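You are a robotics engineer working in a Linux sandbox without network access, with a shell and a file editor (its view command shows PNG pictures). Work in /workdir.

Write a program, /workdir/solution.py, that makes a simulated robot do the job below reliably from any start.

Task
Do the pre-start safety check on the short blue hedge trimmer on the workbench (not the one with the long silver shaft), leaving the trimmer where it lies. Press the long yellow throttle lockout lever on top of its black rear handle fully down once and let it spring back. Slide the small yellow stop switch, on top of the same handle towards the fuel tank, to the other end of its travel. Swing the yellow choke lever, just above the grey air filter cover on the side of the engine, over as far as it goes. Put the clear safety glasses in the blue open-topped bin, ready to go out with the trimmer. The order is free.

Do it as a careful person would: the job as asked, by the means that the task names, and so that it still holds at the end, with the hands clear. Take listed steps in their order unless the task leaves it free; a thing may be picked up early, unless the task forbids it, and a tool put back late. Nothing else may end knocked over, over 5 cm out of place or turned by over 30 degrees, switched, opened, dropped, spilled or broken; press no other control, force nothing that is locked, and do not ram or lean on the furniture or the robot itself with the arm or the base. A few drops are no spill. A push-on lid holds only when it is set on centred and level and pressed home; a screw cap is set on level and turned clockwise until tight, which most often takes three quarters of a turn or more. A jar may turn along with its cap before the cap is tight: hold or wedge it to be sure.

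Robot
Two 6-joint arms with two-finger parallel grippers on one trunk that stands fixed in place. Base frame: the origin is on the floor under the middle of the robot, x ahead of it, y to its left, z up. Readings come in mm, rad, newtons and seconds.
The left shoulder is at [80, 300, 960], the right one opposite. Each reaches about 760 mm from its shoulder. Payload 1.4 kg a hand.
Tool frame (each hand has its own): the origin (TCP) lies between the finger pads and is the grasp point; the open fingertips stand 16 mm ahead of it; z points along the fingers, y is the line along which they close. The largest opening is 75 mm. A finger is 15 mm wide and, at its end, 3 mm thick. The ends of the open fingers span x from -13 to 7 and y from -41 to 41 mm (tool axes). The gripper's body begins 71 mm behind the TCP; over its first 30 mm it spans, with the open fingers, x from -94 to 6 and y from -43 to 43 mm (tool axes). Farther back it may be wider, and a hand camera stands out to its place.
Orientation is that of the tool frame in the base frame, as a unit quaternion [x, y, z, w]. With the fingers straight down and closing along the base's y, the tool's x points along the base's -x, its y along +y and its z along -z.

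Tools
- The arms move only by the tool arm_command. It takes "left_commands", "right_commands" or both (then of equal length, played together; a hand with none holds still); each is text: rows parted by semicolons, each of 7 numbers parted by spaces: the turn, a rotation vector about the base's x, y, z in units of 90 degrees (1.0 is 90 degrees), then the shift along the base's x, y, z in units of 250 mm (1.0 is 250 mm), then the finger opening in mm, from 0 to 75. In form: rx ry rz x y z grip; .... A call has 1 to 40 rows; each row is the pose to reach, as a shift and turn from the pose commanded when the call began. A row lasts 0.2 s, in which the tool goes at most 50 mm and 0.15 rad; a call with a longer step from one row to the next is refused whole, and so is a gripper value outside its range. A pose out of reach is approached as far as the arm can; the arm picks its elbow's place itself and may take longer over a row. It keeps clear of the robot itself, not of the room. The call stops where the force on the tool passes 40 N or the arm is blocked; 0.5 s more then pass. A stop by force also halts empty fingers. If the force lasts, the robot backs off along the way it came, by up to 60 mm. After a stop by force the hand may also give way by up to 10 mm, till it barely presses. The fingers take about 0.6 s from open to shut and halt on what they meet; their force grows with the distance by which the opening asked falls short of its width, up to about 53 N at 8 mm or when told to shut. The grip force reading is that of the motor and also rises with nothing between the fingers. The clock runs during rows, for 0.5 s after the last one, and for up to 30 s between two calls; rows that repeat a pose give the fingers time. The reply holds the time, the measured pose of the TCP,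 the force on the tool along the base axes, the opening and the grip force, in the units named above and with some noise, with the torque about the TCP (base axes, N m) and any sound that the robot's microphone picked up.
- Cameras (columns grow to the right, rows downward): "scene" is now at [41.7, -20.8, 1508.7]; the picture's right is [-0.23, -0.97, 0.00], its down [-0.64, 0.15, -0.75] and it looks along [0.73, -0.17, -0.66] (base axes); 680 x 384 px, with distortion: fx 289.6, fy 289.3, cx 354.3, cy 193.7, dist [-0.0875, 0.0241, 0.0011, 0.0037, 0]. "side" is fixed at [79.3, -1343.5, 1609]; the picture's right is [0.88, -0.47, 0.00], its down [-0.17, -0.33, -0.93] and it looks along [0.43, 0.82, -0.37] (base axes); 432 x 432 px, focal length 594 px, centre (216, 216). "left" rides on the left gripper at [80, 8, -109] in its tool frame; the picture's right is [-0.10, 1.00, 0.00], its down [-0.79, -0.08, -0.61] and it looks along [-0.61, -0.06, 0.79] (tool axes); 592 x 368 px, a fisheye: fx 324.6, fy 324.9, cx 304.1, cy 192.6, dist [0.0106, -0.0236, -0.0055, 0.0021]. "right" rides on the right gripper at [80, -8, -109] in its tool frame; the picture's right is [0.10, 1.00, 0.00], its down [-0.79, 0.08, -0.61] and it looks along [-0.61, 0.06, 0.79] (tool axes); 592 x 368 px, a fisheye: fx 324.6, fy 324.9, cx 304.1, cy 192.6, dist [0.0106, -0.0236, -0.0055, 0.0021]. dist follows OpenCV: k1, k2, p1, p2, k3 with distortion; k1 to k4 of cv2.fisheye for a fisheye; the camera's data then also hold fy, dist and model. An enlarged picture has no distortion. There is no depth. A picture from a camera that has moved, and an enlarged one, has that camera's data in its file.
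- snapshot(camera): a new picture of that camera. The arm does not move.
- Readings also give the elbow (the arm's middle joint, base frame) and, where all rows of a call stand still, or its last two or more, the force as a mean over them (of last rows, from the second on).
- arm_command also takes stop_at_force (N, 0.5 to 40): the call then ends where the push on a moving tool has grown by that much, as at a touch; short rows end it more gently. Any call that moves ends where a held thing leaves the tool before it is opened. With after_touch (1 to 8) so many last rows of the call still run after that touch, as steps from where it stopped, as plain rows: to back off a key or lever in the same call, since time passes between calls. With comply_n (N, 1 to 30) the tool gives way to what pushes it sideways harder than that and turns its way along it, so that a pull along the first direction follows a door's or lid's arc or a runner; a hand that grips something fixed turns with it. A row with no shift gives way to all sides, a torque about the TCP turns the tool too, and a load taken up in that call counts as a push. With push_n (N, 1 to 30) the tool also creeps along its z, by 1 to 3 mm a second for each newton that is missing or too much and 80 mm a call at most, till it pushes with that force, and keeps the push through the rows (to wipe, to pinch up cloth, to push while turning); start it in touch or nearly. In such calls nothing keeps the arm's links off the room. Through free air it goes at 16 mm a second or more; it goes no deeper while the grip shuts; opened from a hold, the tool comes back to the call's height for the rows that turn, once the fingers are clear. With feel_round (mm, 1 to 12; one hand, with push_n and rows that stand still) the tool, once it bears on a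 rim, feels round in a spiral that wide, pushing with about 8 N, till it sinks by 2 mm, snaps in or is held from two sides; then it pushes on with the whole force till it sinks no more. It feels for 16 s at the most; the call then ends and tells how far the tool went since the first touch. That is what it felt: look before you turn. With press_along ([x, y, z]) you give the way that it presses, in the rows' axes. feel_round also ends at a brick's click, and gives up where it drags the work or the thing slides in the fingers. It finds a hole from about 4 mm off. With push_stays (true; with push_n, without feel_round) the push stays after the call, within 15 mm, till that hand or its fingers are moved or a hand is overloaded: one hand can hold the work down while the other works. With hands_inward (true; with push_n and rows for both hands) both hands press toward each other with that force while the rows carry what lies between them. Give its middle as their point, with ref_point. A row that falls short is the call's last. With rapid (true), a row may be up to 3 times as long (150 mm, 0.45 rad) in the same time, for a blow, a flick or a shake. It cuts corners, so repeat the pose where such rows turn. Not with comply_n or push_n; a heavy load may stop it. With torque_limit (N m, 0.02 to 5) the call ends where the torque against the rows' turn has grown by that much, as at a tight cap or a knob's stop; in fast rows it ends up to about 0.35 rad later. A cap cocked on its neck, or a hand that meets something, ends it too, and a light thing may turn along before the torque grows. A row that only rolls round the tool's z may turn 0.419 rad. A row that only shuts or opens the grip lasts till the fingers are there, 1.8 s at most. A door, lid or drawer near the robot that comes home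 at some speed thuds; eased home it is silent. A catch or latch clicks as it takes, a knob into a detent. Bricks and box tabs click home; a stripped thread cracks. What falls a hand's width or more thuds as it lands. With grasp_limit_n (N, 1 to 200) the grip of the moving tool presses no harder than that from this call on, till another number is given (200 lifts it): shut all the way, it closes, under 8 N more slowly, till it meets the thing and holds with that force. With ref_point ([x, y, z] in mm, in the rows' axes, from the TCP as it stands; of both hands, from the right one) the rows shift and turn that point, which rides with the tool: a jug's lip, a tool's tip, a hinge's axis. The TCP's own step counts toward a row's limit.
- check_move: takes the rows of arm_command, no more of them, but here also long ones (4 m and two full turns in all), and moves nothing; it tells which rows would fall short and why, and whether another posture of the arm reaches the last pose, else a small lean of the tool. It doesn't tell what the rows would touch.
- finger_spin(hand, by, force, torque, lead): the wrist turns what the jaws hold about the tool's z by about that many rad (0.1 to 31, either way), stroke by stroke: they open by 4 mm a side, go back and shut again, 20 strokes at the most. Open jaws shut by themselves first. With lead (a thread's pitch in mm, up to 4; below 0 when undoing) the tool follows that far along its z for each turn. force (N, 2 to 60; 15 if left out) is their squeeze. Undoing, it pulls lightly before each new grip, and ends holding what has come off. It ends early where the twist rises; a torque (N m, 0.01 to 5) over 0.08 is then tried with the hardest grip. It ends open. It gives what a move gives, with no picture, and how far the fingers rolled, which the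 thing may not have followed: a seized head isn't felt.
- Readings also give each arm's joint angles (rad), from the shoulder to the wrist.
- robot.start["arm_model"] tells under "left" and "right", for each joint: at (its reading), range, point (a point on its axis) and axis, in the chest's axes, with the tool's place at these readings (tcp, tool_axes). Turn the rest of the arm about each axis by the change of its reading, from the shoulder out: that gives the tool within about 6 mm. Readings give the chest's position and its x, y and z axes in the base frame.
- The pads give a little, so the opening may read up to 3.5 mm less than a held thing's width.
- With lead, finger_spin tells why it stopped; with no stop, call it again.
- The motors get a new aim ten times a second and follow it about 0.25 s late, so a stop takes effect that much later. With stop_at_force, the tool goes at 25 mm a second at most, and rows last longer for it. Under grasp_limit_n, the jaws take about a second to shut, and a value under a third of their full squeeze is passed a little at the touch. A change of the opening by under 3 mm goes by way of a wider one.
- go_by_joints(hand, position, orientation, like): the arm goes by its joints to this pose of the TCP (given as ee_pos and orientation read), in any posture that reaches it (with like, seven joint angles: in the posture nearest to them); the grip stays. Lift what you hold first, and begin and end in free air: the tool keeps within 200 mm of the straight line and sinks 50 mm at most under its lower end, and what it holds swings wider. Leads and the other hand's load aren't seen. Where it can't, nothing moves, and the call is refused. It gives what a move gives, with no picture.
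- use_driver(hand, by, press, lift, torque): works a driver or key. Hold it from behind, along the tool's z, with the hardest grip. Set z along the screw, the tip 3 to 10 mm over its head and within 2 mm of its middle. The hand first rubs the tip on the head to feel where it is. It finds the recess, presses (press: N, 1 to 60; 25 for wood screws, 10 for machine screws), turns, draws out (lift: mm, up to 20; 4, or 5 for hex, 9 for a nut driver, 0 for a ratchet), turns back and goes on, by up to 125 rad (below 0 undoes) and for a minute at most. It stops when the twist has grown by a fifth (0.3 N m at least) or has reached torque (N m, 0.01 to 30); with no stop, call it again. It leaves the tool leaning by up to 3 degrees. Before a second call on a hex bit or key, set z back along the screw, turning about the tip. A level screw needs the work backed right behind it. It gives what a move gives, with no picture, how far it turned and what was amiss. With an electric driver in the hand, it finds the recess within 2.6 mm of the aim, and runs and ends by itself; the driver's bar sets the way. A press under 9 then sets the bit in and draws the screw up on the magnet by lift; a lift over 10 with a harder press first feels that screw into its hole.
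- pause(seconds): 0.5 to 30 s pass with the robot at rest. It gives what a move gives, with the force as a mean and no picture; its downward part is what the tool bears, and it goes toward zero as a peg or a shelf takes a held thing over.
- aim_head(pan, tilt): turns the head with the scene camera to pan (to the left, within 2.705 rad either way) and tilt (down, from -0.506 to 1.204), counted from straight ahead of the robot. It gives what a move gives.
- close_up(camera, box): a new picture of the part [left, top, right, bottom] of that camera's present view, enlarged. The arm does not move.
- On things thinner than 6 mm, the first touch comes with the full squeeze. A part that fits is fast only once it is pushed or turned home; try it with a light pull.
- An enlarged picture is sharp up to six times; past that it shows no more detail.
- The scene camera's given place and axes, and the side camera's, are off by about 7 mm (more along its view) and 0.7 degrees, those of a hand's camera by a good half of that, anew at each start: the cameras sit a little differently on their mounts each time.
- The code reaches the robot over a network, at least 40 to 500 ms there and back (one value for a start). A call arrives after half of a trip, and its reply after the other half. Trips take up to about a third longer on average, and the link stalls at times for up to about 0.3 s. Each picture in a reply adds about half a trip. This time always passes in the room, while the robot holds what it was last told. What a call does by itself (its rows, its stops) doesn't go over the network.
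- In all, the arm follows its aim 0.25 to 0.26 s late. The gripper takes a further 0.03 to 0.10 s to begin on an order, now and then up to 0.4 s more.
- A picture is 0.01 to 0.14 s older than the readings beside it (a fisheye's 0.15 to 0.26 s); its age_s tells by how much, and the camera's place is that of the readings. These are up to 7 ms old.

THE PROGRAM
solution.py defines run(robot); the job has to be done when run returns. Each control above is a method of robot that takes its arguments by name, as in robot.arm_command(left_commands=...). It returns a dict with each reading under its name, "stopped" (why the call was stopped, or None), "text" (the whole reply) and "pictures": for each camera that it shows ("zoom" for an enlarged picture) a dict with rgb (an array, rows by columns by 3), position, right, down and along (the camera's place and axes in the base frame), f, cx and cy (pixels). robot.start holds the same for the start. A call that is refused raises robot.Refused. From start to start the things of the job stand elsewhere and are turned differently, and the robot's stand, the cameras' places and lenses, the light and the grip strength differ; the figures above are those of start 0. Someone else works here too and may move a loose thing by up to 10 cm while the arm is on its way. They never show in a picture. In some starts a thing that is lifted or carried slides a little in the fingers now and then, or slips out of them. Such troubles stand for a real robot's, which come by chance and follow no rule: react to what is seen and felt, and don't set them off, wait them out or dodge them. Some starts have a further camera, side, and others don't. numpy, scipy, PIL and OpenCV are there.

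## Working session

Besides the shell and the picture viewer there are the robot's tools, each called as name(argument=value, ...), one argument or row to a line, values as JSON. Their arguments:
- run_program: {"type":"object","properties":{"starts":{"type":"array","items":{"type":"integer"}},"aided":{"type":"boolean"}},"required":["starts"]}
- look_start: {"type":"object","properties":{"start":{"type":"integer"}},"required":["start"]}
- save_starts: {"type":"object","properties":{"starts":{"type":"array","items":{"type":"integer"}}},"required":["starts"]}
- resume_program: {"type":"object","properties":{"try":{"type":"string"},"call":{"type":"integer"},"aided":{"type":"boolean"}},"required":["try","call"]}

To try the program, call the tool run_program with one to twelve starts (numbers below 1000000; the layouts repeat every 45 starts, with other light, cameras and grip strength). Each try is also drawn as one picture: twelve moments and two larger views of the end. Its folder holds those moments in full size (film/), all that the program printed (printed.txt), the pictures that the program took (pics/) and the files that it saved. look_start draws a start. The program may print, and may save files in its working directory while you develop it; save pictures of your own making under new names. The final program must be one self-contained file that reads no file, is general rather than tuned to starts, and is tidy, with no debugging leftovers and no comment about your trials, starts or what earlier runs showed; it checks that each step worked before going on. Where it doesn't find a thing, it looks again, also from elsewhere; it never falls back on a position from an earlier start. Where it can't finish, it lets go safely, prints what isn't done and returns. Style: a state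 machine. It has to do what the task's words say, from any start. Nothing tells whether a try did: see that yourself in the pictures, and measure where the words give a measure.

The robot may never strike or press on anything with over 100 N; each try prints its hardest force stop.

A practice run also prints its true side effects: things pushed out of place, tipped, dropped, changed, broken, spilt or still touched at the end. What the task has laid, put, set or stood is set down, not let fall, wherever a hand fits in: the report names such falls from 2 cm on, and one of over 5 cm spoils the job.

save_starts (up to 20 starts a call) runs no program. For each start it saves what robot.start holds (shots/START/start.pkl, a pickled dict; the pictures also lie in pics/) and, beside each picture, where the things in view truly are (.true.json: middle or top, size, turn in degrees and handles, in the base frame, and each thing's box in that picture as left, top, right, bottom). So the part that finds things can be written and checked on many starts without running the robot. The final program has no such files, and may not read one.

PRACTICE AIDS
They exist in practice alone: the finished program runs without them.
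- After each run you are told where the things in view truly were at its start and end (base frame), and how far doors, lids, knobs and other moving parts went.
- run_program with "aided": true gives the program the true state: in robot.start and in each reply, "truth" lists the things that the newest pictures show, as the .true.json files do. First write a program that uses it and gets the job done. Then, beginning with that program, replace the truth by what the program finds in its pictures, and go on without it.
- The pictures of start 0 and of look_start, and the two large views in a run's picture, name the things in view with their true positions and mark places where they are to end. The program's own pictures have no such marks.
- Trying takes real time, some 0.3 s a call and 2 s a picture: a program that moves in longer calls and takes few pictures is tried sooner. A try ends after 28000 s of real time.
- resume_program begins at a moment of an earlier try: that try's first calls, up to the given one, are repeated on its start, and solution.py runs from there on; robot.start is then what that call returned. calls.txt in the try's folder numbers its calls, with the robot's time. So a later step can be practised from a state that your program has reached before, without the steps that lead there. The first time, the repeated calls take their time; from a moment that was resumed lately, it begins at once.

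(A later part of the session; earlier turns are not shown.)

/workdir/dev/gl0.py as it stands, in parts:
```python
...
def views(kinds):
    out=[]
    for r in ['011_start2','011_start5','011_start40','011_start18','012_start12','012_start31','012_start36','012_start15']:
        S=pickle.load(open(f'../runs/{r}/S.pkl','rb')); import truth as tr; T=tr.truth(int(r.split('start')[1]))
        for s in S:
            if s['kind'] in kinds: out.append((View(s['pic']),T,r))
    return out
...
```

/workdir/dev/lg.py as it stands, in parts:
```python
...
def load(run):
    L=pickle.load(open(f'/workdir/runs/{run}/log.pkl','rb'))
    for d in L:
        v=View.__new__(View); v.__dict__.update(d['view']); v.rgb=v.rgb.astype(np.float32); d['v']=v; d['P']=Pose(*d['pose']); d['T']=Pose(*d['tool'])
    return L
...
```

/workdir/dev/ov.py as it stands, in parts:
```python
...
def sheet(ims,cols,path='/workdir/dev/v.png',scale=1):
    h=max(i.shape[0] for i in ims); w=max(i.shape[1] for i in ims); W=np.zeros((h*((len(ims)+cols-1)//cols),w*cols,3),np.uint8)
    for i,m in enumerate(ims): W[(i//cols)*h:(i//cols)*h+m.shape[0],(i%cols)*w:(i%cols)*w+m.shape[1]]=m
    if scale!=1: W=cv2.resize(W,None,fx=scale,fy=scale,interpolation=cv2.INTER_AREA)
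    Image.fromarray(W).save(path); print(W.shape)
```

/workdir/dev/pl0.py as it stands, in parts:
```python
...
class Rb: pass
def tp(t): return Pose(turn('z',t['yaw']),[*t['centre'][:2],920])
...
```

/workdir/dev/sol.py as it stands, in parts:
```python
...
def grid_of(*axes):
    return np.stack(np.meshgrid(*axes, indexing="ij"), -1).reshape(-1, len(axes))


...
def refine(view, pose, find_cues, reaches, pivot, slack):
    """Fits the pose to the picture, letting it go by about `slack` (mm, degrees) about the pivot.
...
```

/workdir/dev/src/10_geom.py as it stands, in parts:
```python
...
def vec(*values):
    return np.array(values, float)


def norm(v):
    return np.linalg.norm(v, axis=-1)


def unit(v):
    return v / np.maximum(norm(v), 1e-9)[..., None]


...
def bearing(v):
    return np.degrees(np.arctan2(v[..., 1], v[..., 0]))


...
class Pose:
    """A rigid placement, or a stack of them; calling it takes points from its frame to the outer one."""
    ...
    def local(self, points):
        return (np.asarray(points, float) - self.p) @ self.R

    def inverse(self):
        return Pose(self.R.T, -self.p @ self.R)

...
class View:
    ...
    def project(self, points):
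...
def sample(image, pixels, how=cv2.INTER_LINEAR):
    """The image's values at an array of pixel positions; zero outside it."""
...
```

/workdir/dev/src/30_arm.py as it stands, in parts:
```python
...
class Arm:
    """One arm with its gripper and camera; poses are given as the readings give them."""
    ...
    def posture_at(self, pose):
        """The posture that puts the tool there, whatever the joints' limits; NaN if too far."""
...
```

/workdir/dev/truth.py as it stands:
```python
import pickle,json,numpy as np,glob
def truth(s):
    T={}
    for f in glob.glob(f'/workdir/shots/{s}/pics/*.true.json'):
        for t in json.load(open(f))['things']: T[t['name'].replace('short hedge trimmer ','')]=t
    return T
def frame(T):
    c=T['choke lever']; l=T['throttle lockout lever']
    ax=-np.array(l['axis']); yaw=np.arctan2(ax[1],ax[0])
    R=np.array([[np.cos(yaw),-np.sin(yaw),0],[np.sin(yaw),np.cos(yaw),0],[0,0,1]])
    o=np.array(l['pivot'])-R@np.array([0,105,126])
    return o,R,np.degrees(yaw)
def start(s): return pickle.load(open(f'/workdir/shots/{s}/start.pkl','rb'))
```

View /workdir/start0/pics/000_scene.png

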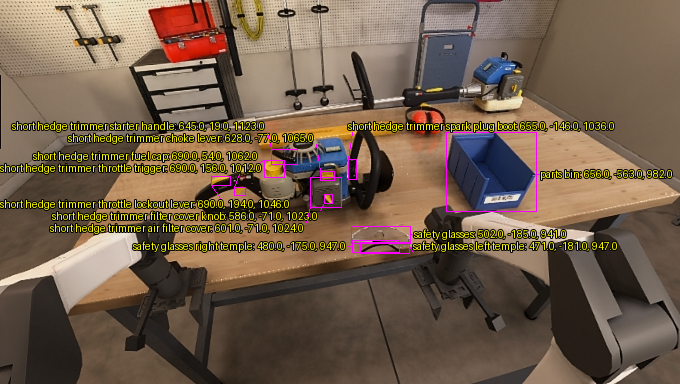

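```bash
cd /workdir/dev && cat > lay.py <<'E'
from pl0 import *
for s in range(45):
    T=tr.truth(s); o,R,yaw=tr.frame(T); P=Pose(R,o); G=tp(T['safety glasses']); B=tp(T['parts bin']); st=tr.start(s)
    g=P.inverse()@G; b=P.inverse()@B; base=vec(60,-300,0)
    print(s,'T',o[:2].round(),round(yaw),'| G',G.p[:2].round(),round(G.yaw),'r',round(norm((G.p-base)[:2])),'rel',round(G.yaw-bearing(G.p-base)),'| B',B.p[:2].round(),round(B.yaw),'r',round(norm((B.p-base)[:2])),'rel',round(B.yaw-bearing(B.p-base)),'| inT',g.p[:2].round(),b.p[:2].round(), 'side' in st['pictures'])
E
python3 lay.py
```

```text
0 T [690.  54.] 0 | G [ 502. -185.] 76 r 457 rel 61 | B [ 656. -563.] -96 r 651 rel -72 | inT [-188. -239.] [ -34. -617.] True
1 T [690. 140.] 0 | G [ 547. -215.] -177 r 494 rel -187 | B [ 610. -404.] 38 r 560 rel 49 | inT [-143. -355.] [ -80. -544.] True
2 T [690. 170.] 0 | G [ 541. -123.] 93 r 513 rel 73 | B [ 599. -405.] -40 r 549 rel -29 | inT [-149. -293.] [ -91. -575.] True
3 T [590. 201.] 0 | G [ 431. -153.] 175 r 399 rel 153 | B [ 494. -311.] -108 r 434 rel -107 | inT [-159. -354.] [ -96. -512.] True
4 T [690. 210.] 0 | G [528. -68.] -103 r 522 rel -129 | B [ 614. -343.] 124 r 556 rel 128 | inT [-162. -278.] [ -76. -553.] True
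5 T [590.  32.] 0 | G [ 410. -226.] -67 r 358 rel -79 | B [ 545. -572.] -12 r 556 rel 17 | inT [-180. -258.] [ -45. -604.] True
6 T [690. 187.] 0 | G [515. -66.] -65 r 512 rel -92 | B [ 646. -426.] 63 r 599 rel 75 | inT [-175. -253.] [ -44. -613.] True
7 T [740.  69.] 0 | G [ 588. -116.] 86 r 559 rel 67 | B [ 626. -400.] -49 r 575 rel -39 | inT [-152. -185.] [-114. -469.] True
8 T [590. 165.] 0 | G [ 412. -128.] 61 r 392 rel 35 | B [ 621. -302.] 151 r 561 rel 151 | inT [-178. -293.] [  31. -467.] True
9 T [690. 125.] 0 | G [498. -90.] 74 r 486 rel 48 | B [ 673. -403.] -71 r 622 rel -61 | inT [-192. -215.] [ -17. -528.] True
10 T [690. 145.] 0 | G [ 567. -247.] -171 r 510 rel -177 | B [ 699. -420.] -110 r 650 rel -99 | inT [-123. -392.] [   9. -565.] True
11 T [590. 122.] 0 | G [ 460. -188.] -90 r 415 rel -106 | B [ 519. -402.] -92 r 470 rel -79 | inT [-130. -310.] [ -71. -524.] True
12 T [640.  -1.] 0 | G [ 502. -357.] 174 r 446 rel 181 | B [ 548. -526.] 180 r 538 rel 205 | inT [-138. -356.] [ -92. -525.] True
13 T [690. 153.] 0 | G [ 561. -157.] -90 r 521 rel -106 | B [ 598. -358.] 114 r 541 rel 120 | inT [-129. -310.] [ -92. -511.] True
14 T [590.  24.] 0 | G [ 389. -211.] -91 r 341 rel -106 | B [ 489. -496.] -113 r 472 rel -88 | inT [-201. -235.] [-101. -520.] True
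15 T [ 580. -537.] -45 | G [ 300. -580.] 23 r 369 rel 72 | B [ 167. -877.] 112 r 587 rel 191 | inT [-168. -228.] [ -52. -532.] True
16 T [540.  94.] 0 | G [ 411. -216.] -90 r 361 rel -103 | B [ 533. -445.] -116 r 495 rel -99 | inT [-129. -310.] [  -7. -539.] True
17 T [590. 106.] 0 | G [ 431. -154.] 89 r 399 rel 68 | B [ 542. -413.] -99 r 495 rel -86 | inT [-159. -260.] [ -48. -519.] True
18 T [627. 380.] 0 | G [498.  70.] -90 r 573 rel -130 | B [ 638. -194.] -146 r 588 rel -156 | inT [-129. -310.] [  11. -574.] True
19 T [540. 130.] 0 | G [ 384. -192.] 83 r 342 rel 65 | B [ 554. -453.] 168 r 517 rel 185 | inT [-156. -322.] [  14. -583.] True
20 T [590.  37.] 0 | G [ 418. -156.] -69 r 386 rel -91 | B [ 545. -547.] 158 r 544 rel 185 | inT [-172. -193.] [ -45. -584.] True
21 T [590.  37.] 0 | G [ 428. -244.] -92 r 372 rel -101 | B [ 480. -533.] -166 r 480 rel -137 | inT [-162. -281.] [-110. -570.] True
22 T [590.  63.] 0 | G [ 461. -247.] -90 r 404 rel -98 | B [ 471. -534.] -43 r 473 rel -13 | inT [-129. -310.] [-119. -597.] True
23 T [740. 158.] 0 | G [ 552. -105.] 73 r 529 rel 51 | B [ 773. -396.] 109 r 719 rel 117 | inT [-188. -263.] [  33. -554.] True
24 T [690. 123.] 0 | G [ 494. -108.] -97 r 475 rel -121 | B [ 714. -461.] -15 r 674 rel -1 | inT [-196. -231.] [  24. -584.] True
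25 T [549. 130.] 0 | G [ 420. -180.] -90 r 379 rel -108 | B [ 617. -391.] 39 r 564 rel 48 | inT [-129. -310.] [  68. -521.] True
26 T [590.  84.] 0 | G [413. -95.] 59 r 408 rel 29 | B [ 576. -458.] -84 r 540 rel -67 | inT [-177. -179.] [ -14. -542.] True
27 T [590. 149.] 0 | G [ 413. -141.] -73 r 387 rel -97 | B [ 525. -398.] -94 r 475 rel -82 | inT [-177. -290.] [ -65. -547.] True
28 T [740. 197.] 0 | G [ 566. -120.] -116 r 537 rel -136 | B [ 727. -383.] 157 r 672 rel 164 | inT [-174. -317.] [ -13. -580.] True
29 T [640. 217.] 0 | G [486. -69.] -96 r 485 rel -124 | B [ 609. -337.] 46 r 550 rel 50 | inT [-154. -286.] [ -31. -554.] True
30 T [690. 241.] 0 | G [513. -75.] 61 r 506 rel 35 | B [ 703. -361.] -156 r 646 rel -151 | inT [-177. -316.] [  13. -602.] True
31 T [740.   3.] 0 | G [ 557. -389.] -103 r 505 rel -93 | B [ 734. -474.] -173 r 696 rel -159 | inT [-183. -392.] [  -6. -477.] True
32 T [690. 227.] 0 | G [512. -67.] 121 r 509 rel 94 | B [ 668. -340.] 61 r 609 rel 65 | inT [-178. -294.] [ -22. -567.] True
33 T [640. 204.] 0 | G [ 463. -117.] -113 r 443 rel -137 | B [ 607. -318.] 95 r 547 rel 97 | inT [-177. -321.] [ -33. -522.] True
34 T [640.  33.] 0 | G [ 457. -208.] 86 r 408 rel 73 | B [ 559. -546.] -138 r 556 rel -112 | inT [-183. -241.] [ -81. -579.] True
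35 T [590. 145.] 0 | G [426. -73.] -110 r 431 rel -142 | B [ 587. -408.] 154 r 538 rel 166 | inT [-164. -218.] [  -3. -553.] True
36 T [740. 198.] 0 | G [549.  10.] 103 r 579 rel 71 | B [ 751. -378.] -146 r 695 rel -140 | inT [-191. -188.] [  11. -576.] True
37 T [590. 217.] 0 | G [429. -16.] -80 r 466 rel -118 | B [ 525. -313.] 53 r 465 rel 55 | inT [-161. -233.] [ -65. -530.] True
38 T [525. 180.] 0 | G [ 435. -178.] -5 r 394 rel -23 | B [ 535. -354.] 88 r 478 rel 94 | inT [ -90. -358.] [  10. -534.] True
39 T [640. 217.] 0 | G [511. -93.] -90 r 496 rel -115 | B [ 603. -340.] 52 r 544 rel 56 | inT [-129. -310.] [ -37. -557.] True
40 T [590. 218.] 0 | G [ 564. -145.] -179 r 527 rel -196 | B [ 579. -320.] -60 r 519 rel -58 | inT [ -26. -363.] [ -11. -538.] True
41 T [540. 203.] 0 | G [349. -97.] 92 r 353 rel 57 | B [ 569. -373.] 50 r 514 rel 58 | inT [-191. -300.] [  29. -576.] True
42 T [590.  66.] 0 | G [ 427. -208.] -96 r 378 rel -110 | B [ 487. -484.] -115 r 465 rel -92 | inT [-163. -274.] [-103. -550.] True
43 T [690. 161.] 0 | G [513. -92.] 112 r 498 rel 87 | B [ 668. -405.] -42 r 617 rel -32 | inT [-177. -253.] [ -22. -566.] True
44 T [733. 180.] 0 | G [ 711. -202.] -169 r 658 rel -178 | B [ 716. -388.] 6 r 662 rel 14 | inT [ -22. -382.] [ -17. -568.] True
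```

```bash
cd /workdir/dev && cat > vw.py <<'E'
from gl0 import *
V=views(['glasses']); A=views(['area'])
print([v.rgb.shape for v,_,_ in V],[v.rgb.shape for v,_,_ in A])
sheet([v.rgb.astype(np.uint8) for v,_,_ in V[:2]]+[v.rgb.astype(np.uint8) for v,_,_ in (A[0],A[2],A[-1],A[5])],2)
E
python3 vw.py
```

```text
[(385, 680, 3), (385, 680, 3), (385, 680, 3), (385, 680, 3), (385, 680, 3), (385, 680, 3), (385, 680, 3), (385, 680, 3)] [(385, 680, 3), (385, 680, 3), (385, 680, 3), (385, 680, 3)]Traceback (most recent call last):
  File "/workdir/dev/vw.py", line 4, in <module>
    sheet([v.rgb.astype(np.uint8) for v,_,_ in V[:2]]+[v.rgb.astype(np.uint8) for v,_,_ in (A[0],A[2],A[-1],A[5])],2)
                                                                                                            ~^^^
IndexError: list index out of range
```

View /workdir/dev/v.png

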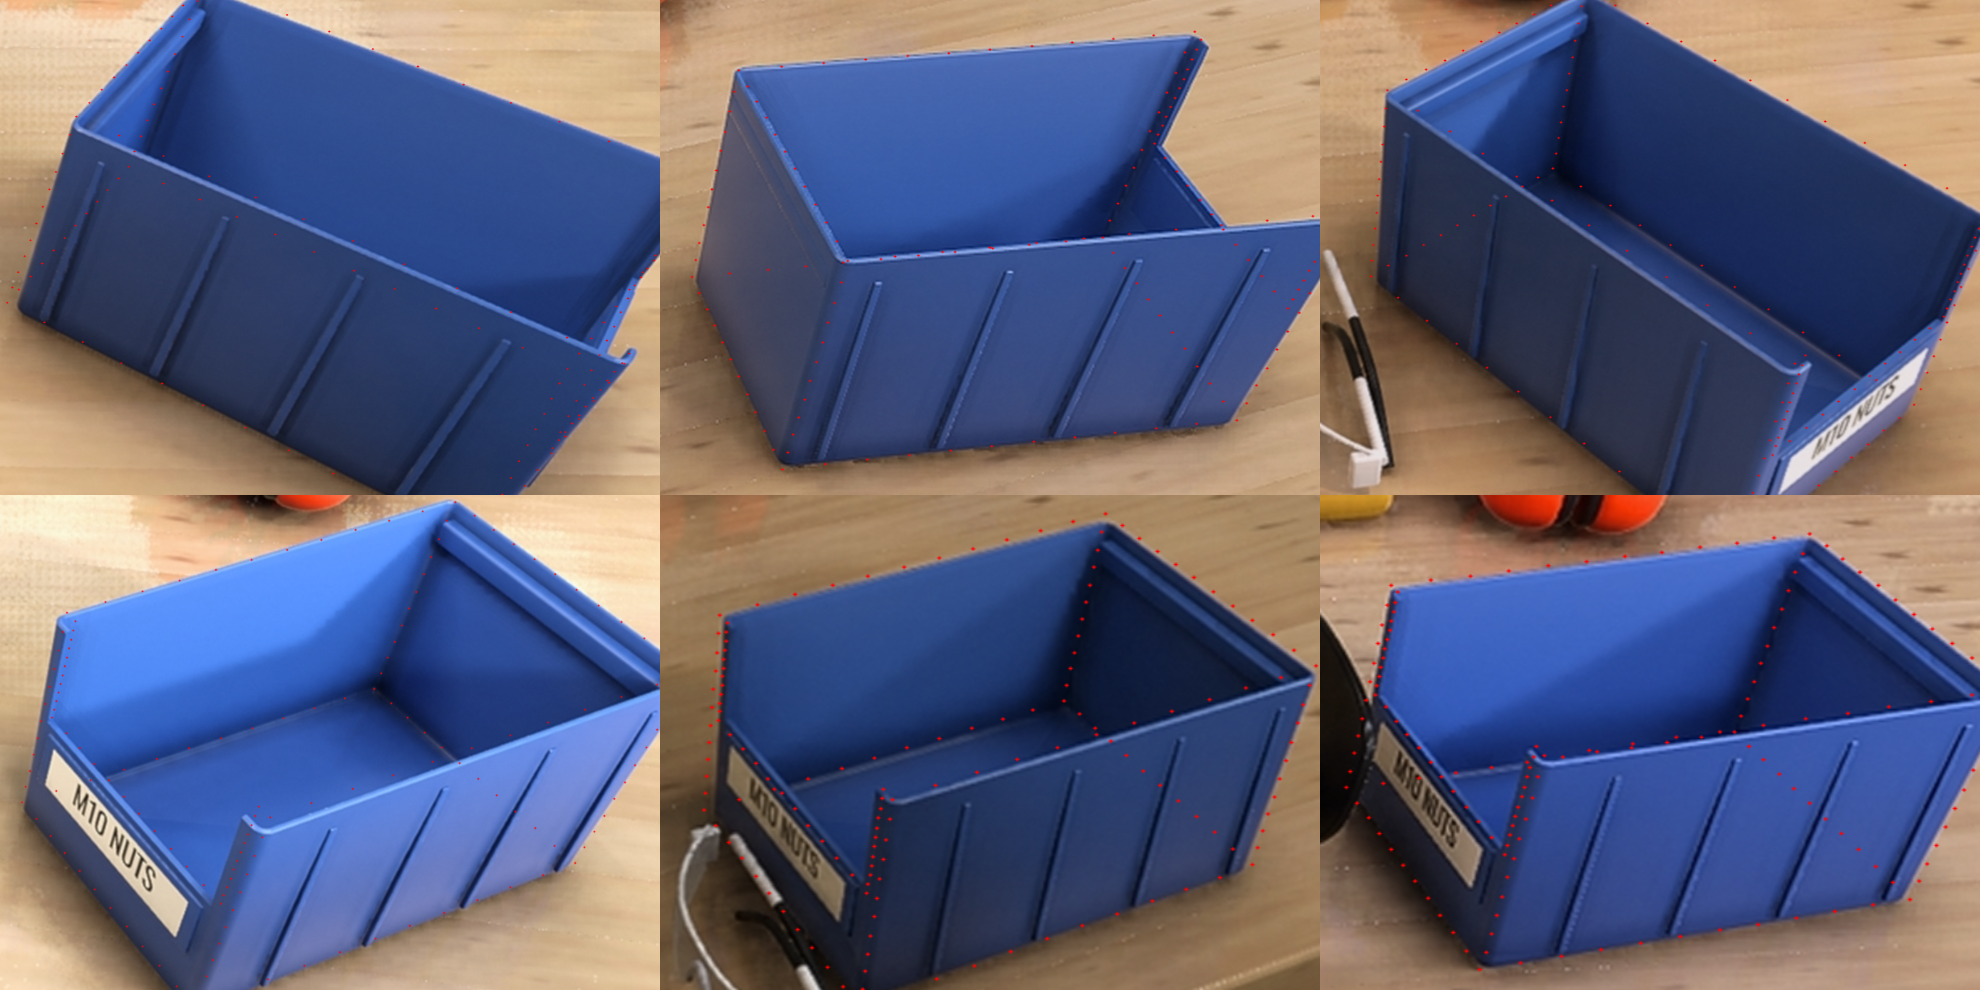

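```bash
cd /workdir/dev && sed -i 's/A\[0\],A\[2\],A\[-1\],A\[5\]/A[0],A[1],A[2],A[3]/' vw.py && python3 vw.py && cat e5.py | head -60
```

```text
[(385, 680, 3), (385, 680, 3), (385, 680, 3), (385, 680, 3), (385, 680, 3), (385, 680, 3), (385, 680, 3), (385, 680, 3)] [(385, 680, 3), (385, 680, 3), (385, 680, 3), (385, 680, 3)]
(1155, 1360, 3)


import pickle
def truth_frame(things):
    T={t['name'].replace('short hedge trimmer ',''):t for t in things}
    l=T['throttle lockout lever']; R=turn('z',bearing(-np.array(l['axis'])))
    return Pose(R,np.array(l['pivot'])-R@[0,105,126]),T
def zoom(robot,name,view,P,half):
    u,v=view.project(P); w,h=view.size; hv=half*h/w
    u=np.clip(u,half,w-half); v=np.clip(v,hv,h-hv)
    return robot.close_up(camera=name,box=[int(u-half),int(v-hv),int(u+half),int(v+hv)])['pictures']['zoom']
def park_pose(arm,az):
    return Pose(tool_axes(az,55),np.r_[(arm.chain.base+turn('z',az)@[250,0,0])[:2],1150])
def at_tip(R,tip): return Pose(R,tip-R@TIP)
def run(robot):
    tr=robot.start['truth']; 
    things=tr if isinstance(tr,list) else tr['things']
    F,T=truth_frame(things); S=[]
    A={s:Arm(robot,s) for s in('left','right')}
    for s,a in A.items():
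        a.move(Pose(a.pose.R,np.r_[a.pose.p[:2]-[15,0],1010]))
        az=bearing(a.pose.p-a.chain.base); q1=a.chain.solve(park_pose(a,az),a.q); q2=a.chain.solve(park_pose(a,F.yaw+(75 if s=='left' else -85)),q1)
        a.swing(q1,q2)
    def add(kind,pic,**k): S.append(dict(kind=kind,pic=pic,F=(F.R,F.p),**k))
    pic=robot.snapshot(camera='scene')['pictures']['scene']; v=View(pic); add('scene',pic,T=T)
    k=v.pixels_per_mm(F.p)
    add('all',zoom(robot,'scene',v,F([0,-20,100]),300*k)); add('handle',zoom(robot,'scene',v,F([0,100,85]),160*k)); add('engine',zoom(robot,'scene',v,F([-50,-80,120]),160*k))
    add('glasses',zoom(robot,'scene',v,T['safety glasses']['centre'],160*k),T=T); add('bin',zoom(robot,'scene',v,T['parts bin']['centre'],260*k),T=T)
    a=A['left'] if abs(F.yaw)<20 else A['right']
    def best(tip,h,dips):
        for d in dips:
            g=at_tip(tool_axes(F.yaw+h,d),F(tip)); q=a.chain.solve(g)
            if q is not None: return g,q
    def shot(kind):
        pic=robot.snapshot(camera=a.side)['pictures'][a.side]; add(kind,pic,tool=(a.pose.R,a.pose.p),gap=a.gap,q=a.q,side=a.side)
    az=bearing(F([0,100,0])-a.chain.base)
    tip=F([-260,100,110]); az2=bearing(tip-a.chain.base); qc=a.chain.solve(at_tip(tool_axes(F.yaw,75),tip))
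    a.swing(a.chain.solve(park_pose(a,az2)),qc,grip=75); shot('cal')
    add('calz',robot.close_up(camera=a.side,box=[184,120,424,220])['pictures']['zoom'],tool=(a.pose.R,a.pose.p),gap=a.gap,side=a.side)
    h=(az-F.yaw)/2; a.swing(a.chain.solve(park_pose(a,az2)))
    g,q=best([0,150,165],h,range(30,4,-5)); a.swing(a.chain.solve(g.shifted(F.R@[-70,0,30]),q),grip=0); shot('h_far'); a.move(g); shot('h_near')
    a.move(g.shifted(F.R@[-5,-50,5])); shot('h_near')
    a.move(g.shifted(F.R@[-120,-50,30]))
    for h0 in (-8,-15,-22,-30):
        b=best([-70,-131,146],h0,range(25,4,-5))
        if b: break
    if b:
        g,q=b; a.swing(a.chain.solve(g.shifted(F.R@[-90,10,25]),q),grip=42); shot('c_far'); a.move(g.shifted(F.R@[-25,3,15])); shot('c_near')
        b=best([-110,-110,160],-45,range(25,4,-5))
        if b: a.move(b[0]); shot('c_turn')
    pickle.dump(S,open('S.pkl','wb'))
```

View /workdir/dev/v.png

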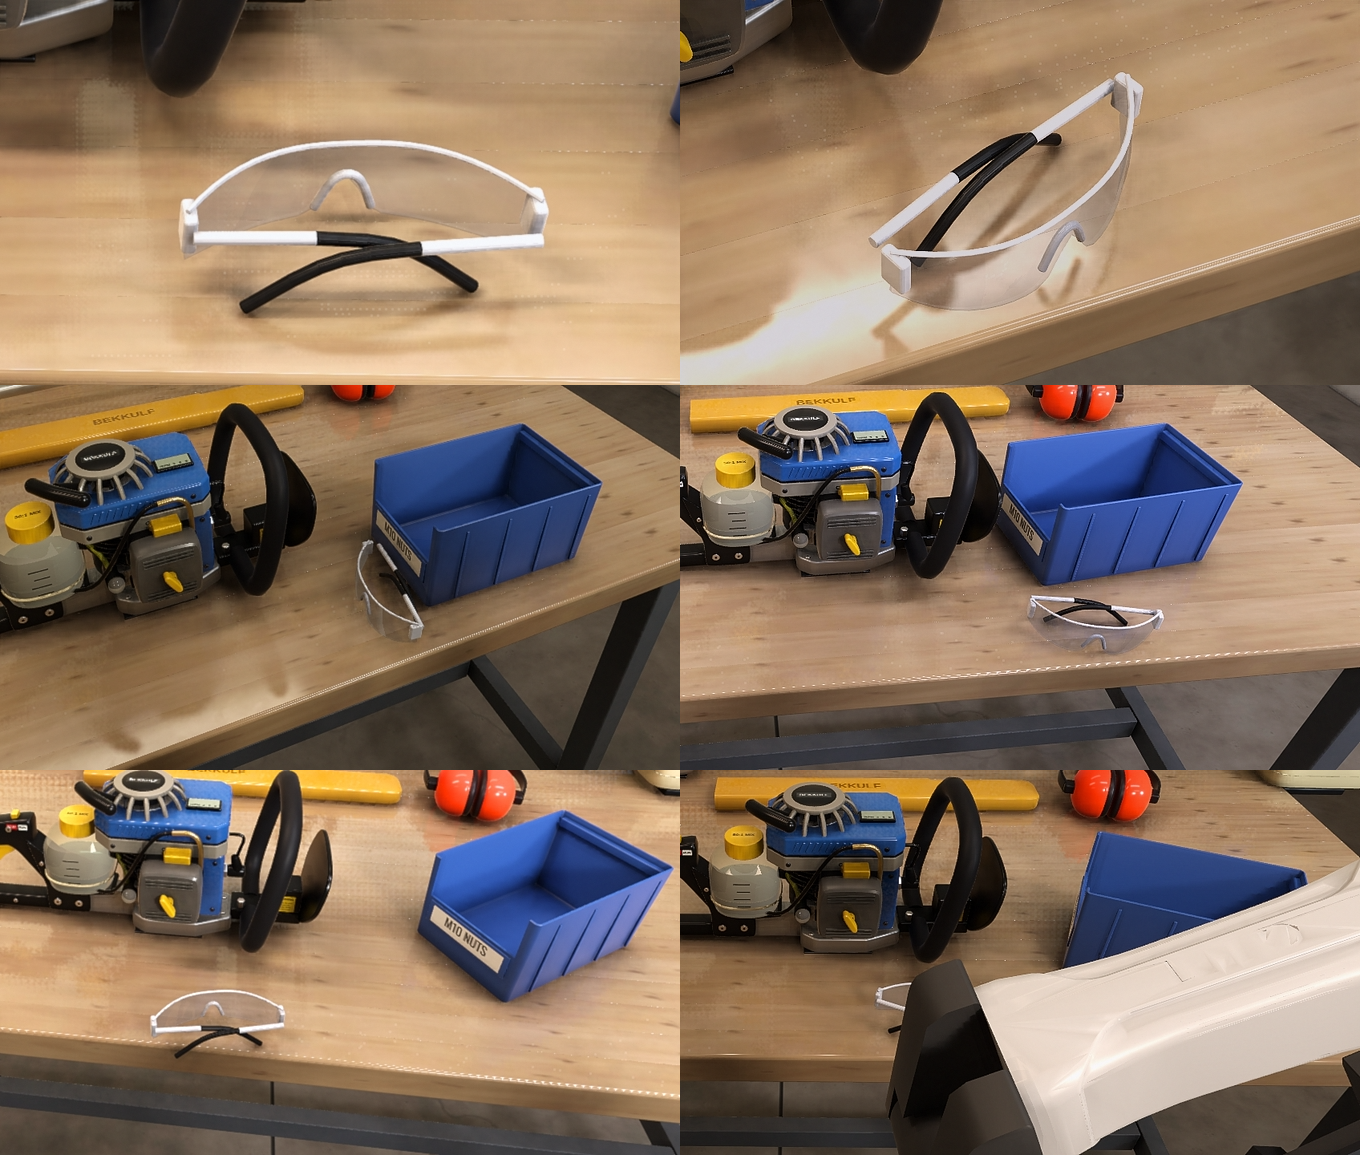

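```bash
cd /workdir && cat runs/012_start15/calls.txt | cut -c1-150 | head -24; ls runs/012_start15 runs/012_start15/pics | head -40; cat dev/e6.py; python3 - <<'E'
import pickle
s=pickle.load(open('shots/0/start.pkl','rb')); print(s.keys()); print({k:v for k,v in s['pictures']['scene'].items() if k!='rgb'}); print(s['text'][:1500])
E
```

```text
1 1.6 s arm_command
2 5.8 s arm_command
3 5.8 s snapshot
4 5.9 s close_up
5 9.9 s arm_command
6 11.2 s arm_command
7 15.4 s arm_command
8 15.4 s snapshot
9 15.5 s close_up
10 19.5 s arm_command
11 19.6 s snapshot
12 19.6 s close_up
13 19.7 s close_up
14 19.8 s close_up
runs/012_start15:
S.pkl
calls.txt
film
film.png
pics
printed.txt
solution.py

runs/012_start15/pics:
000_left.json
000_left.png
000_right.json
000_right.png
000_scene.json
000_scene.png
000_side.json
000_side.png
004_left.json
004_left.png
005_zoom.json
005_zoom.png
010_right.json
010_right.png
011_zoom.json
011_zoom.png
014_scene.json
014_scene.png
015_zoom.json
015_zoom.png
016_zoom.json
016_zoom.png
017_zoom.json
017_zoom.png


import pickle
def run(robot):
    v=View(robot.start['pictures']['scene']); S=[]
    P,sc=search_bench(v,trimmer_marks(v,2),Pose(np.eye(3),[0,0,BENCH_Z]),grid_of(np.arange(350,950,12),np.arange(-750,750,12),[0]),span(60,10),12)
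    for s in('left','right'):
        a=Arm(robot,s)
        a.move(Pose(a.pose.R,np.r_[a.pose.p[:2]-[15,0],1010])); az=a.posture_at(a.pose)[0]
        a.play(a.path((az,*FOLDED),(P.yaw,*RAISED)),grip=75)
        S.append(dict(kind='cal',pic=robot.snapshot(camera=s)['pictures'][s],tool=(a.pose.R,a.pose.p),gap=a.gap,side=s))
        S.append(dict(kind='calz',pic=robot.close_up(camera=s,box=[184,30,424,270])['pictures']['zoom'],tool=(a.pose.R,a.pose.p),gap=a.gap,side=s))
        a.play(a.path((P.yaw+(80 if s=='left' else -85),*FOLDED)))
    pic=robot.snapshot(camera='scene')['pictures']['scene']; v=View(pic)
    tr=robot.start['truth']; T={t['name'].replace('short hedge trimmer ',''):t for t in (tr if isinstance(tr,list) else tr['things'])}
    S.append(dict(kind='scene',pic=pic,T=T))
    def zoom(P,half):
        half=half*v.pixels_per_mm(P); u,w_=v.project(P); w,h=v.size; hv=half*h/w
        u=np.clip(u,half,w-half); w_=np.clip(w_,hv,h-hv)
        return robot.close_up(camera='scene',box=[int(u-half),int(w_-hv),int(u+half),int(w_+hv)])['pictures']['zoom']
    S.append(dict(kind='all',pic=zoom(P([0,-20,100]),300)))
    S.append(dict(kind='area',pic=zoom(P([-100,-330,20]),400)))
    if 'safety glasses' in T: S.append(dict(kind='glasses',pic=zoom(T['safety glasses']['centre'],140)))
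    pickle.dump(S,open('S.pkl','wb'))
dict_keys(['stopped', 'text', 'clock', 'left_ee_pos', 'left_orientation', 'left_wrist_force', 'left_wrist_torque', 'left_finger_gap', 'left_gripper_force', 'left_joint angles', 'left_elbow', 'right_ee_pos', 'right_orientation', 'right_wrist_force', 'right_wrist_torque', 'right_finger_gap', 'right_gripper_force', 'right_joint angles', 'right_elbow', 'chest position', 'chest axes', 'head pan, tilt', 'pictures', 'arm_model'])
{'position': array([  41.7,  -20.8, 1508.7]), 'right': array([-0.2303, -0.9731,  0.    ]), 'down': array([-0.6449,  0.1526, -0.7488]), 'along': array([ 0.7287, -0.1725, -0.6627]), 'f': 289.6, 'cx': 354.3, 'cy': 193.7, 'fy': 289.3, 'dist': array([-0.0875,  0.0241,  0.0011,  0.0037,  0.    ]), 'model': 'radial', 'age_s': 0.101}
clock: 0.0
left_ee_pos: [397.2, 297.5, 886.0]
left_orientation: [0.004, 1.0, -0.004, 0.001]
left_wrist_force: [-0.6, 0.8, 0.6]
left_wrist_torque: [-0.04, 0.0, 0.01]
left_finger_gap: 75.0
left_gripper_force: 0.0
left_joint angles: [0.005, 0.464, 0.0, 1.625, 1.049, 1.564, -0.003]
left_elbow: [199.6, 300.5, 1196.1]
right_ee_pos: [305.5, -300.1, 884.1]
right_orientation: [-0.003, 1.0, -0.004, 0.0]
right_wrist_force: [-0.5, 0.2, -0.4]
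right_wrist_torque: [0.0, 0.02, -0.01]
right_finger_gap: 75.0
right_gripper_force: 0.0
right_joint angles: [0.005, 0.14, 0.0, 2.066, 0.935, 1.578, -0.002]
right_elbow: [116.5, -300.8, 1220.6]
chest position: [-0.2, 0.0, 960.1]
chest axes: [[1.0, 0.0, 0.0], [0.0, 1.0, 0.0], [0.0, 0.0, 1.0]]
head pan, tilt: [-0.232, 0.724]
```

```bash
cd /workdir/dev && cat > lay2.py <<'E'
from pl0 import *
for s in range(45):
    T=tr.truth(s); o,R,yaw=tr.frame(T); P=Pose(R,o); st=tr.start(s); r=Rb(); r.start=st
    print(s,[(P.local(st[k+'_ee_pos']).round().astype(int).tolist(),Arm(r,k).posture_at(Arm(r,k).pose).round().astype(int).tolist()[:4]) for k in('left','right')],st['pictures']['scene']['rgb'].shape[:2],round(st['pictures']['scene']['f']))
E
python3 lay2.py
```

```text
0 [([-293, 244, -34], [0, 27, 93, 60]), ([-384, -354, -36], [0, 8, 118, 54])] (384, 680) 290
1 [([-296, 161, -30], [0, 26, 93, 62]), ([-384, -439, -37], [0, 8, 119, 53])] (384, 680) 302
2 [([-293, 133, -34], [0, 27, 93, 60]), ([-291, -472, -35], [0, 27, 93, 60])] (384, 680) 365
3 [([-285, 100, 113], [0, 5, 88, 88]), ([-354, -664, 115], [-36, 1, 91, 88])] (384, 680) 304
4 [([-293, 93, -35], [0, 27, 93, 60]), ([-383, -510, -35], [0, 8, 118, 53])] (384, 680) 353
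5 [([-288, 268, -27], [0, 7, 117, 56]), ([-297, -408, -36], [-15, 7, 119, 53])] (384, 680) 318
6 [([-292, 114, -34], [0, 27, 93, 60]), ([-293, -486, -35], [0, 27, 93, 60])] (384, 680) 309
7 [([-342, 234, -34], [0, 27, 93, 60]), ([-347, -369, -36], [0, 27, 93, 61])] (384, 680) 300
8 [([-284, 134, -36], [0, 8, 118, 53]), ([-285, -465, -36], [0, 8, 118, 54])] (384, 680) 338
9 [([-294, 178, -35], [0, 27, 93, 60]), ([-291, -425, -35], [0, 27, 93, 60])] (384, 680) 270
10 [([-292, 156, -34], [0, 27, 93, 60]), ([-293, -443, -34], [0, 27, 93, 60])] (384, 680) 337
11 [([-284, 178, -35], [0, 8, 118, 54]), ([-290, -368, -36], [11, 8, 119, 53])] (384, 680) 273
12 [([-332, 301, -34], [0, 8, 118, 53]), ([-333, -299, -36], [0, 8, 118, 53])] (384, 680) 300
13 [([-292, 147, -33], [0, 27, 93, 60]), ([-384, -452, -35], [0, 8, 118, 54])] (384, 680) 267
14 [([-284, 276, 113], [0, 5, 87, 88]), ([-352, -485, 114], [-36, 1, 91, 88])] (384, 680) 330
15 [([-720, 464, -34], [0, 27, 93, 60]), ([-362, -25, -35], [0, 8, 118, 53])] (384, 680) 335
16 [([-234, 206, 113], [0, 5, 87, 88]), ([-304, -556, 114], [-36, 1, 91, 88])] (384, 680) 278
17 [([-283, 196, -34], [0, 8, 118, 54]), ([-290, -350, -35], [11, 8, 119, 53])] (384, 680) 265
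18 [([-318, -77, -28], [0, 7, 117, 55]), ([-226, -679, -30], [0, 27, 92, 60])] (384, 680) 313
19 [([-234, 170, 113], [0, 5, 88, 88]), ([-304, -589, 114], [-36, 1, 91, 88])] (384, 680) 270
20 [([-283, 266, -35], [0, 8, 118, 53]), ([-284, -336, -36], [0, 8, 118, 53])] (384, 680) 357
21 [([-284, 265, -34], [0, 8, 118, 54]), ([-284, -337, -36], [0, 8, 118, 54])] (384, 680) 323
22 [([-284, 237, -35], [0, 8, 118, 54]), ([-286, -361, -35], [0, 8, 118, 54])] (384, 680) 305
23 [([-342, 141, -35], [0, 27, 93, 60]), ([-344, -458, -35], [0, 27, 93, 60])] (384, 680) 328
24 [([-292, 176, -33], [0, 26, 93, 60]), ([-292, -426, -35], [0, 27, 93, 60])] (384, 680) 308
25 [([-244, 171, -36], [0, 8, 118, 54]), ([-246, -430, -36], [0, 8, 118, 54])] (384, 680) 368
26 [([-281, 217, -34], [0, 8, 118, 53]), ([-284, -384, -36], [0, 8, 118, 54])] (384, 680) 318
27 [([-283, 152, -35], [0, 8, 118, 53]), ([-293, -393, -36], [11, 8, 119, 54])] (384, 680) 352
28 [([-343, 101, -34], [0, 27, 93, 60]), ([-341, -497, -35], [0, 27, 93, 60])] (384, 680) 292
29 [([-334, 82, -35], [0, 8, 118, 54]), ([-334, -518, -36], [0, 8, 118, 53])] (384, 680) 306
30 [([-292, 62, -34], [0, 27, 93, 60]), ([-293, -544, -35], [0, 27, 93, 60])] (384, 680) 283
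31 [([-342, 296, -35], [0, 27, 93, 60]), ([-342, -306, -36], [0, 27, 93, 60])] (384, 680) 349
32 [([-293, 73, -35], [0, 27, 93, 60]), ([-384, -528, -36], [0, 8, 118, 54])] (384, 680) 274
33 [([-333, 96, -35], [0, 8, 118, 53]), ([-335, -506, -36], [0, 8, 118, 54])] (384, 680) 317
34 [([-334, 268, -34], [0, 8, 118, 54]), ([-333, -333, -35], [0, 8, 118, 53])] (384, 680) 353
35 [([-284, 153, -35], [0, 8, 118, 54]), ([-281, -445, -35], [0, 8, 118, 53])] (384, 680) 273
36 [([-346, 104, -30], [0, 27, 93, 62]), ([-340, -501, -35], [0, 27, 93, 60])] (384, 680) 354
37 [([-285, 81, -35], [0, 8, 118, 54]), ([-300, -595, -35], [-16, 7, 119, 54])] (384, 680) 361
38 [([-219, 120, 113], [0, 5, 87, 88]), ([-289, -643, 115], [-36, 1, 91, 88])] (384, 680) 341
39 [([-336, 83, -31], [0, 8, 118, 55]), ([-332, -514, -35], [0, 8, 118, 53])] (384, 680) 299
40 [([-285, 82, -35], [0, 8, 118, 54]), ([-291, -462, -36], [11, 8, 119, 54])] (384, 680) 366
41 [([-248, 174, 114], [15, 4, 88, 88]), ([-304, -663, 115], [-36, 1, 91, 88])] (384, 680) 307
42 [([-283, 236, -35], [0, 8, 118, 53]), ([-287, -368, -36], [0, 8, 118, 54])] (384, 680) 274
43 [([-294, 141, -35], [0, 27, 93, 60]), ([-291, -461, -35], [0, 27, 93, 60])] (384, 680) 291
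44 [([-334, 123, -35], [0, 27, 93, 59]), ([-339, -483, -36], [0, 27, 93, 61])] (384, 680) 271
```

```bash
cd /workdir/dev && cat > bn2.py <<'E'
from gl0 import *
V=views(['bin','area']); ims=[]
for v,T,r in V:
    P=tp(T['parts bin'])
    for _ in range(2): P,c=refine(v,P,bin_cues,(25,12,6,3),P([0,0,60]),(15,1))
    if unit(P.local(v.eye)-[0,-117,30])[1]>-.2: continue
    g=grid_of(np.arange(-80,80,.5),[-117],np.arange(80,-10,-.5)).reshape(320,180,3).swapaxes(0,1)
    im=sample(v.rgb,v.project(P(g))).astype(np.uint8); im[::20,::4]=255; im[::4,::20]=255; ims.append(im)
sheet(ims,3)
E
python3 bn2.py
```

```text
(360, 960, 3)
```

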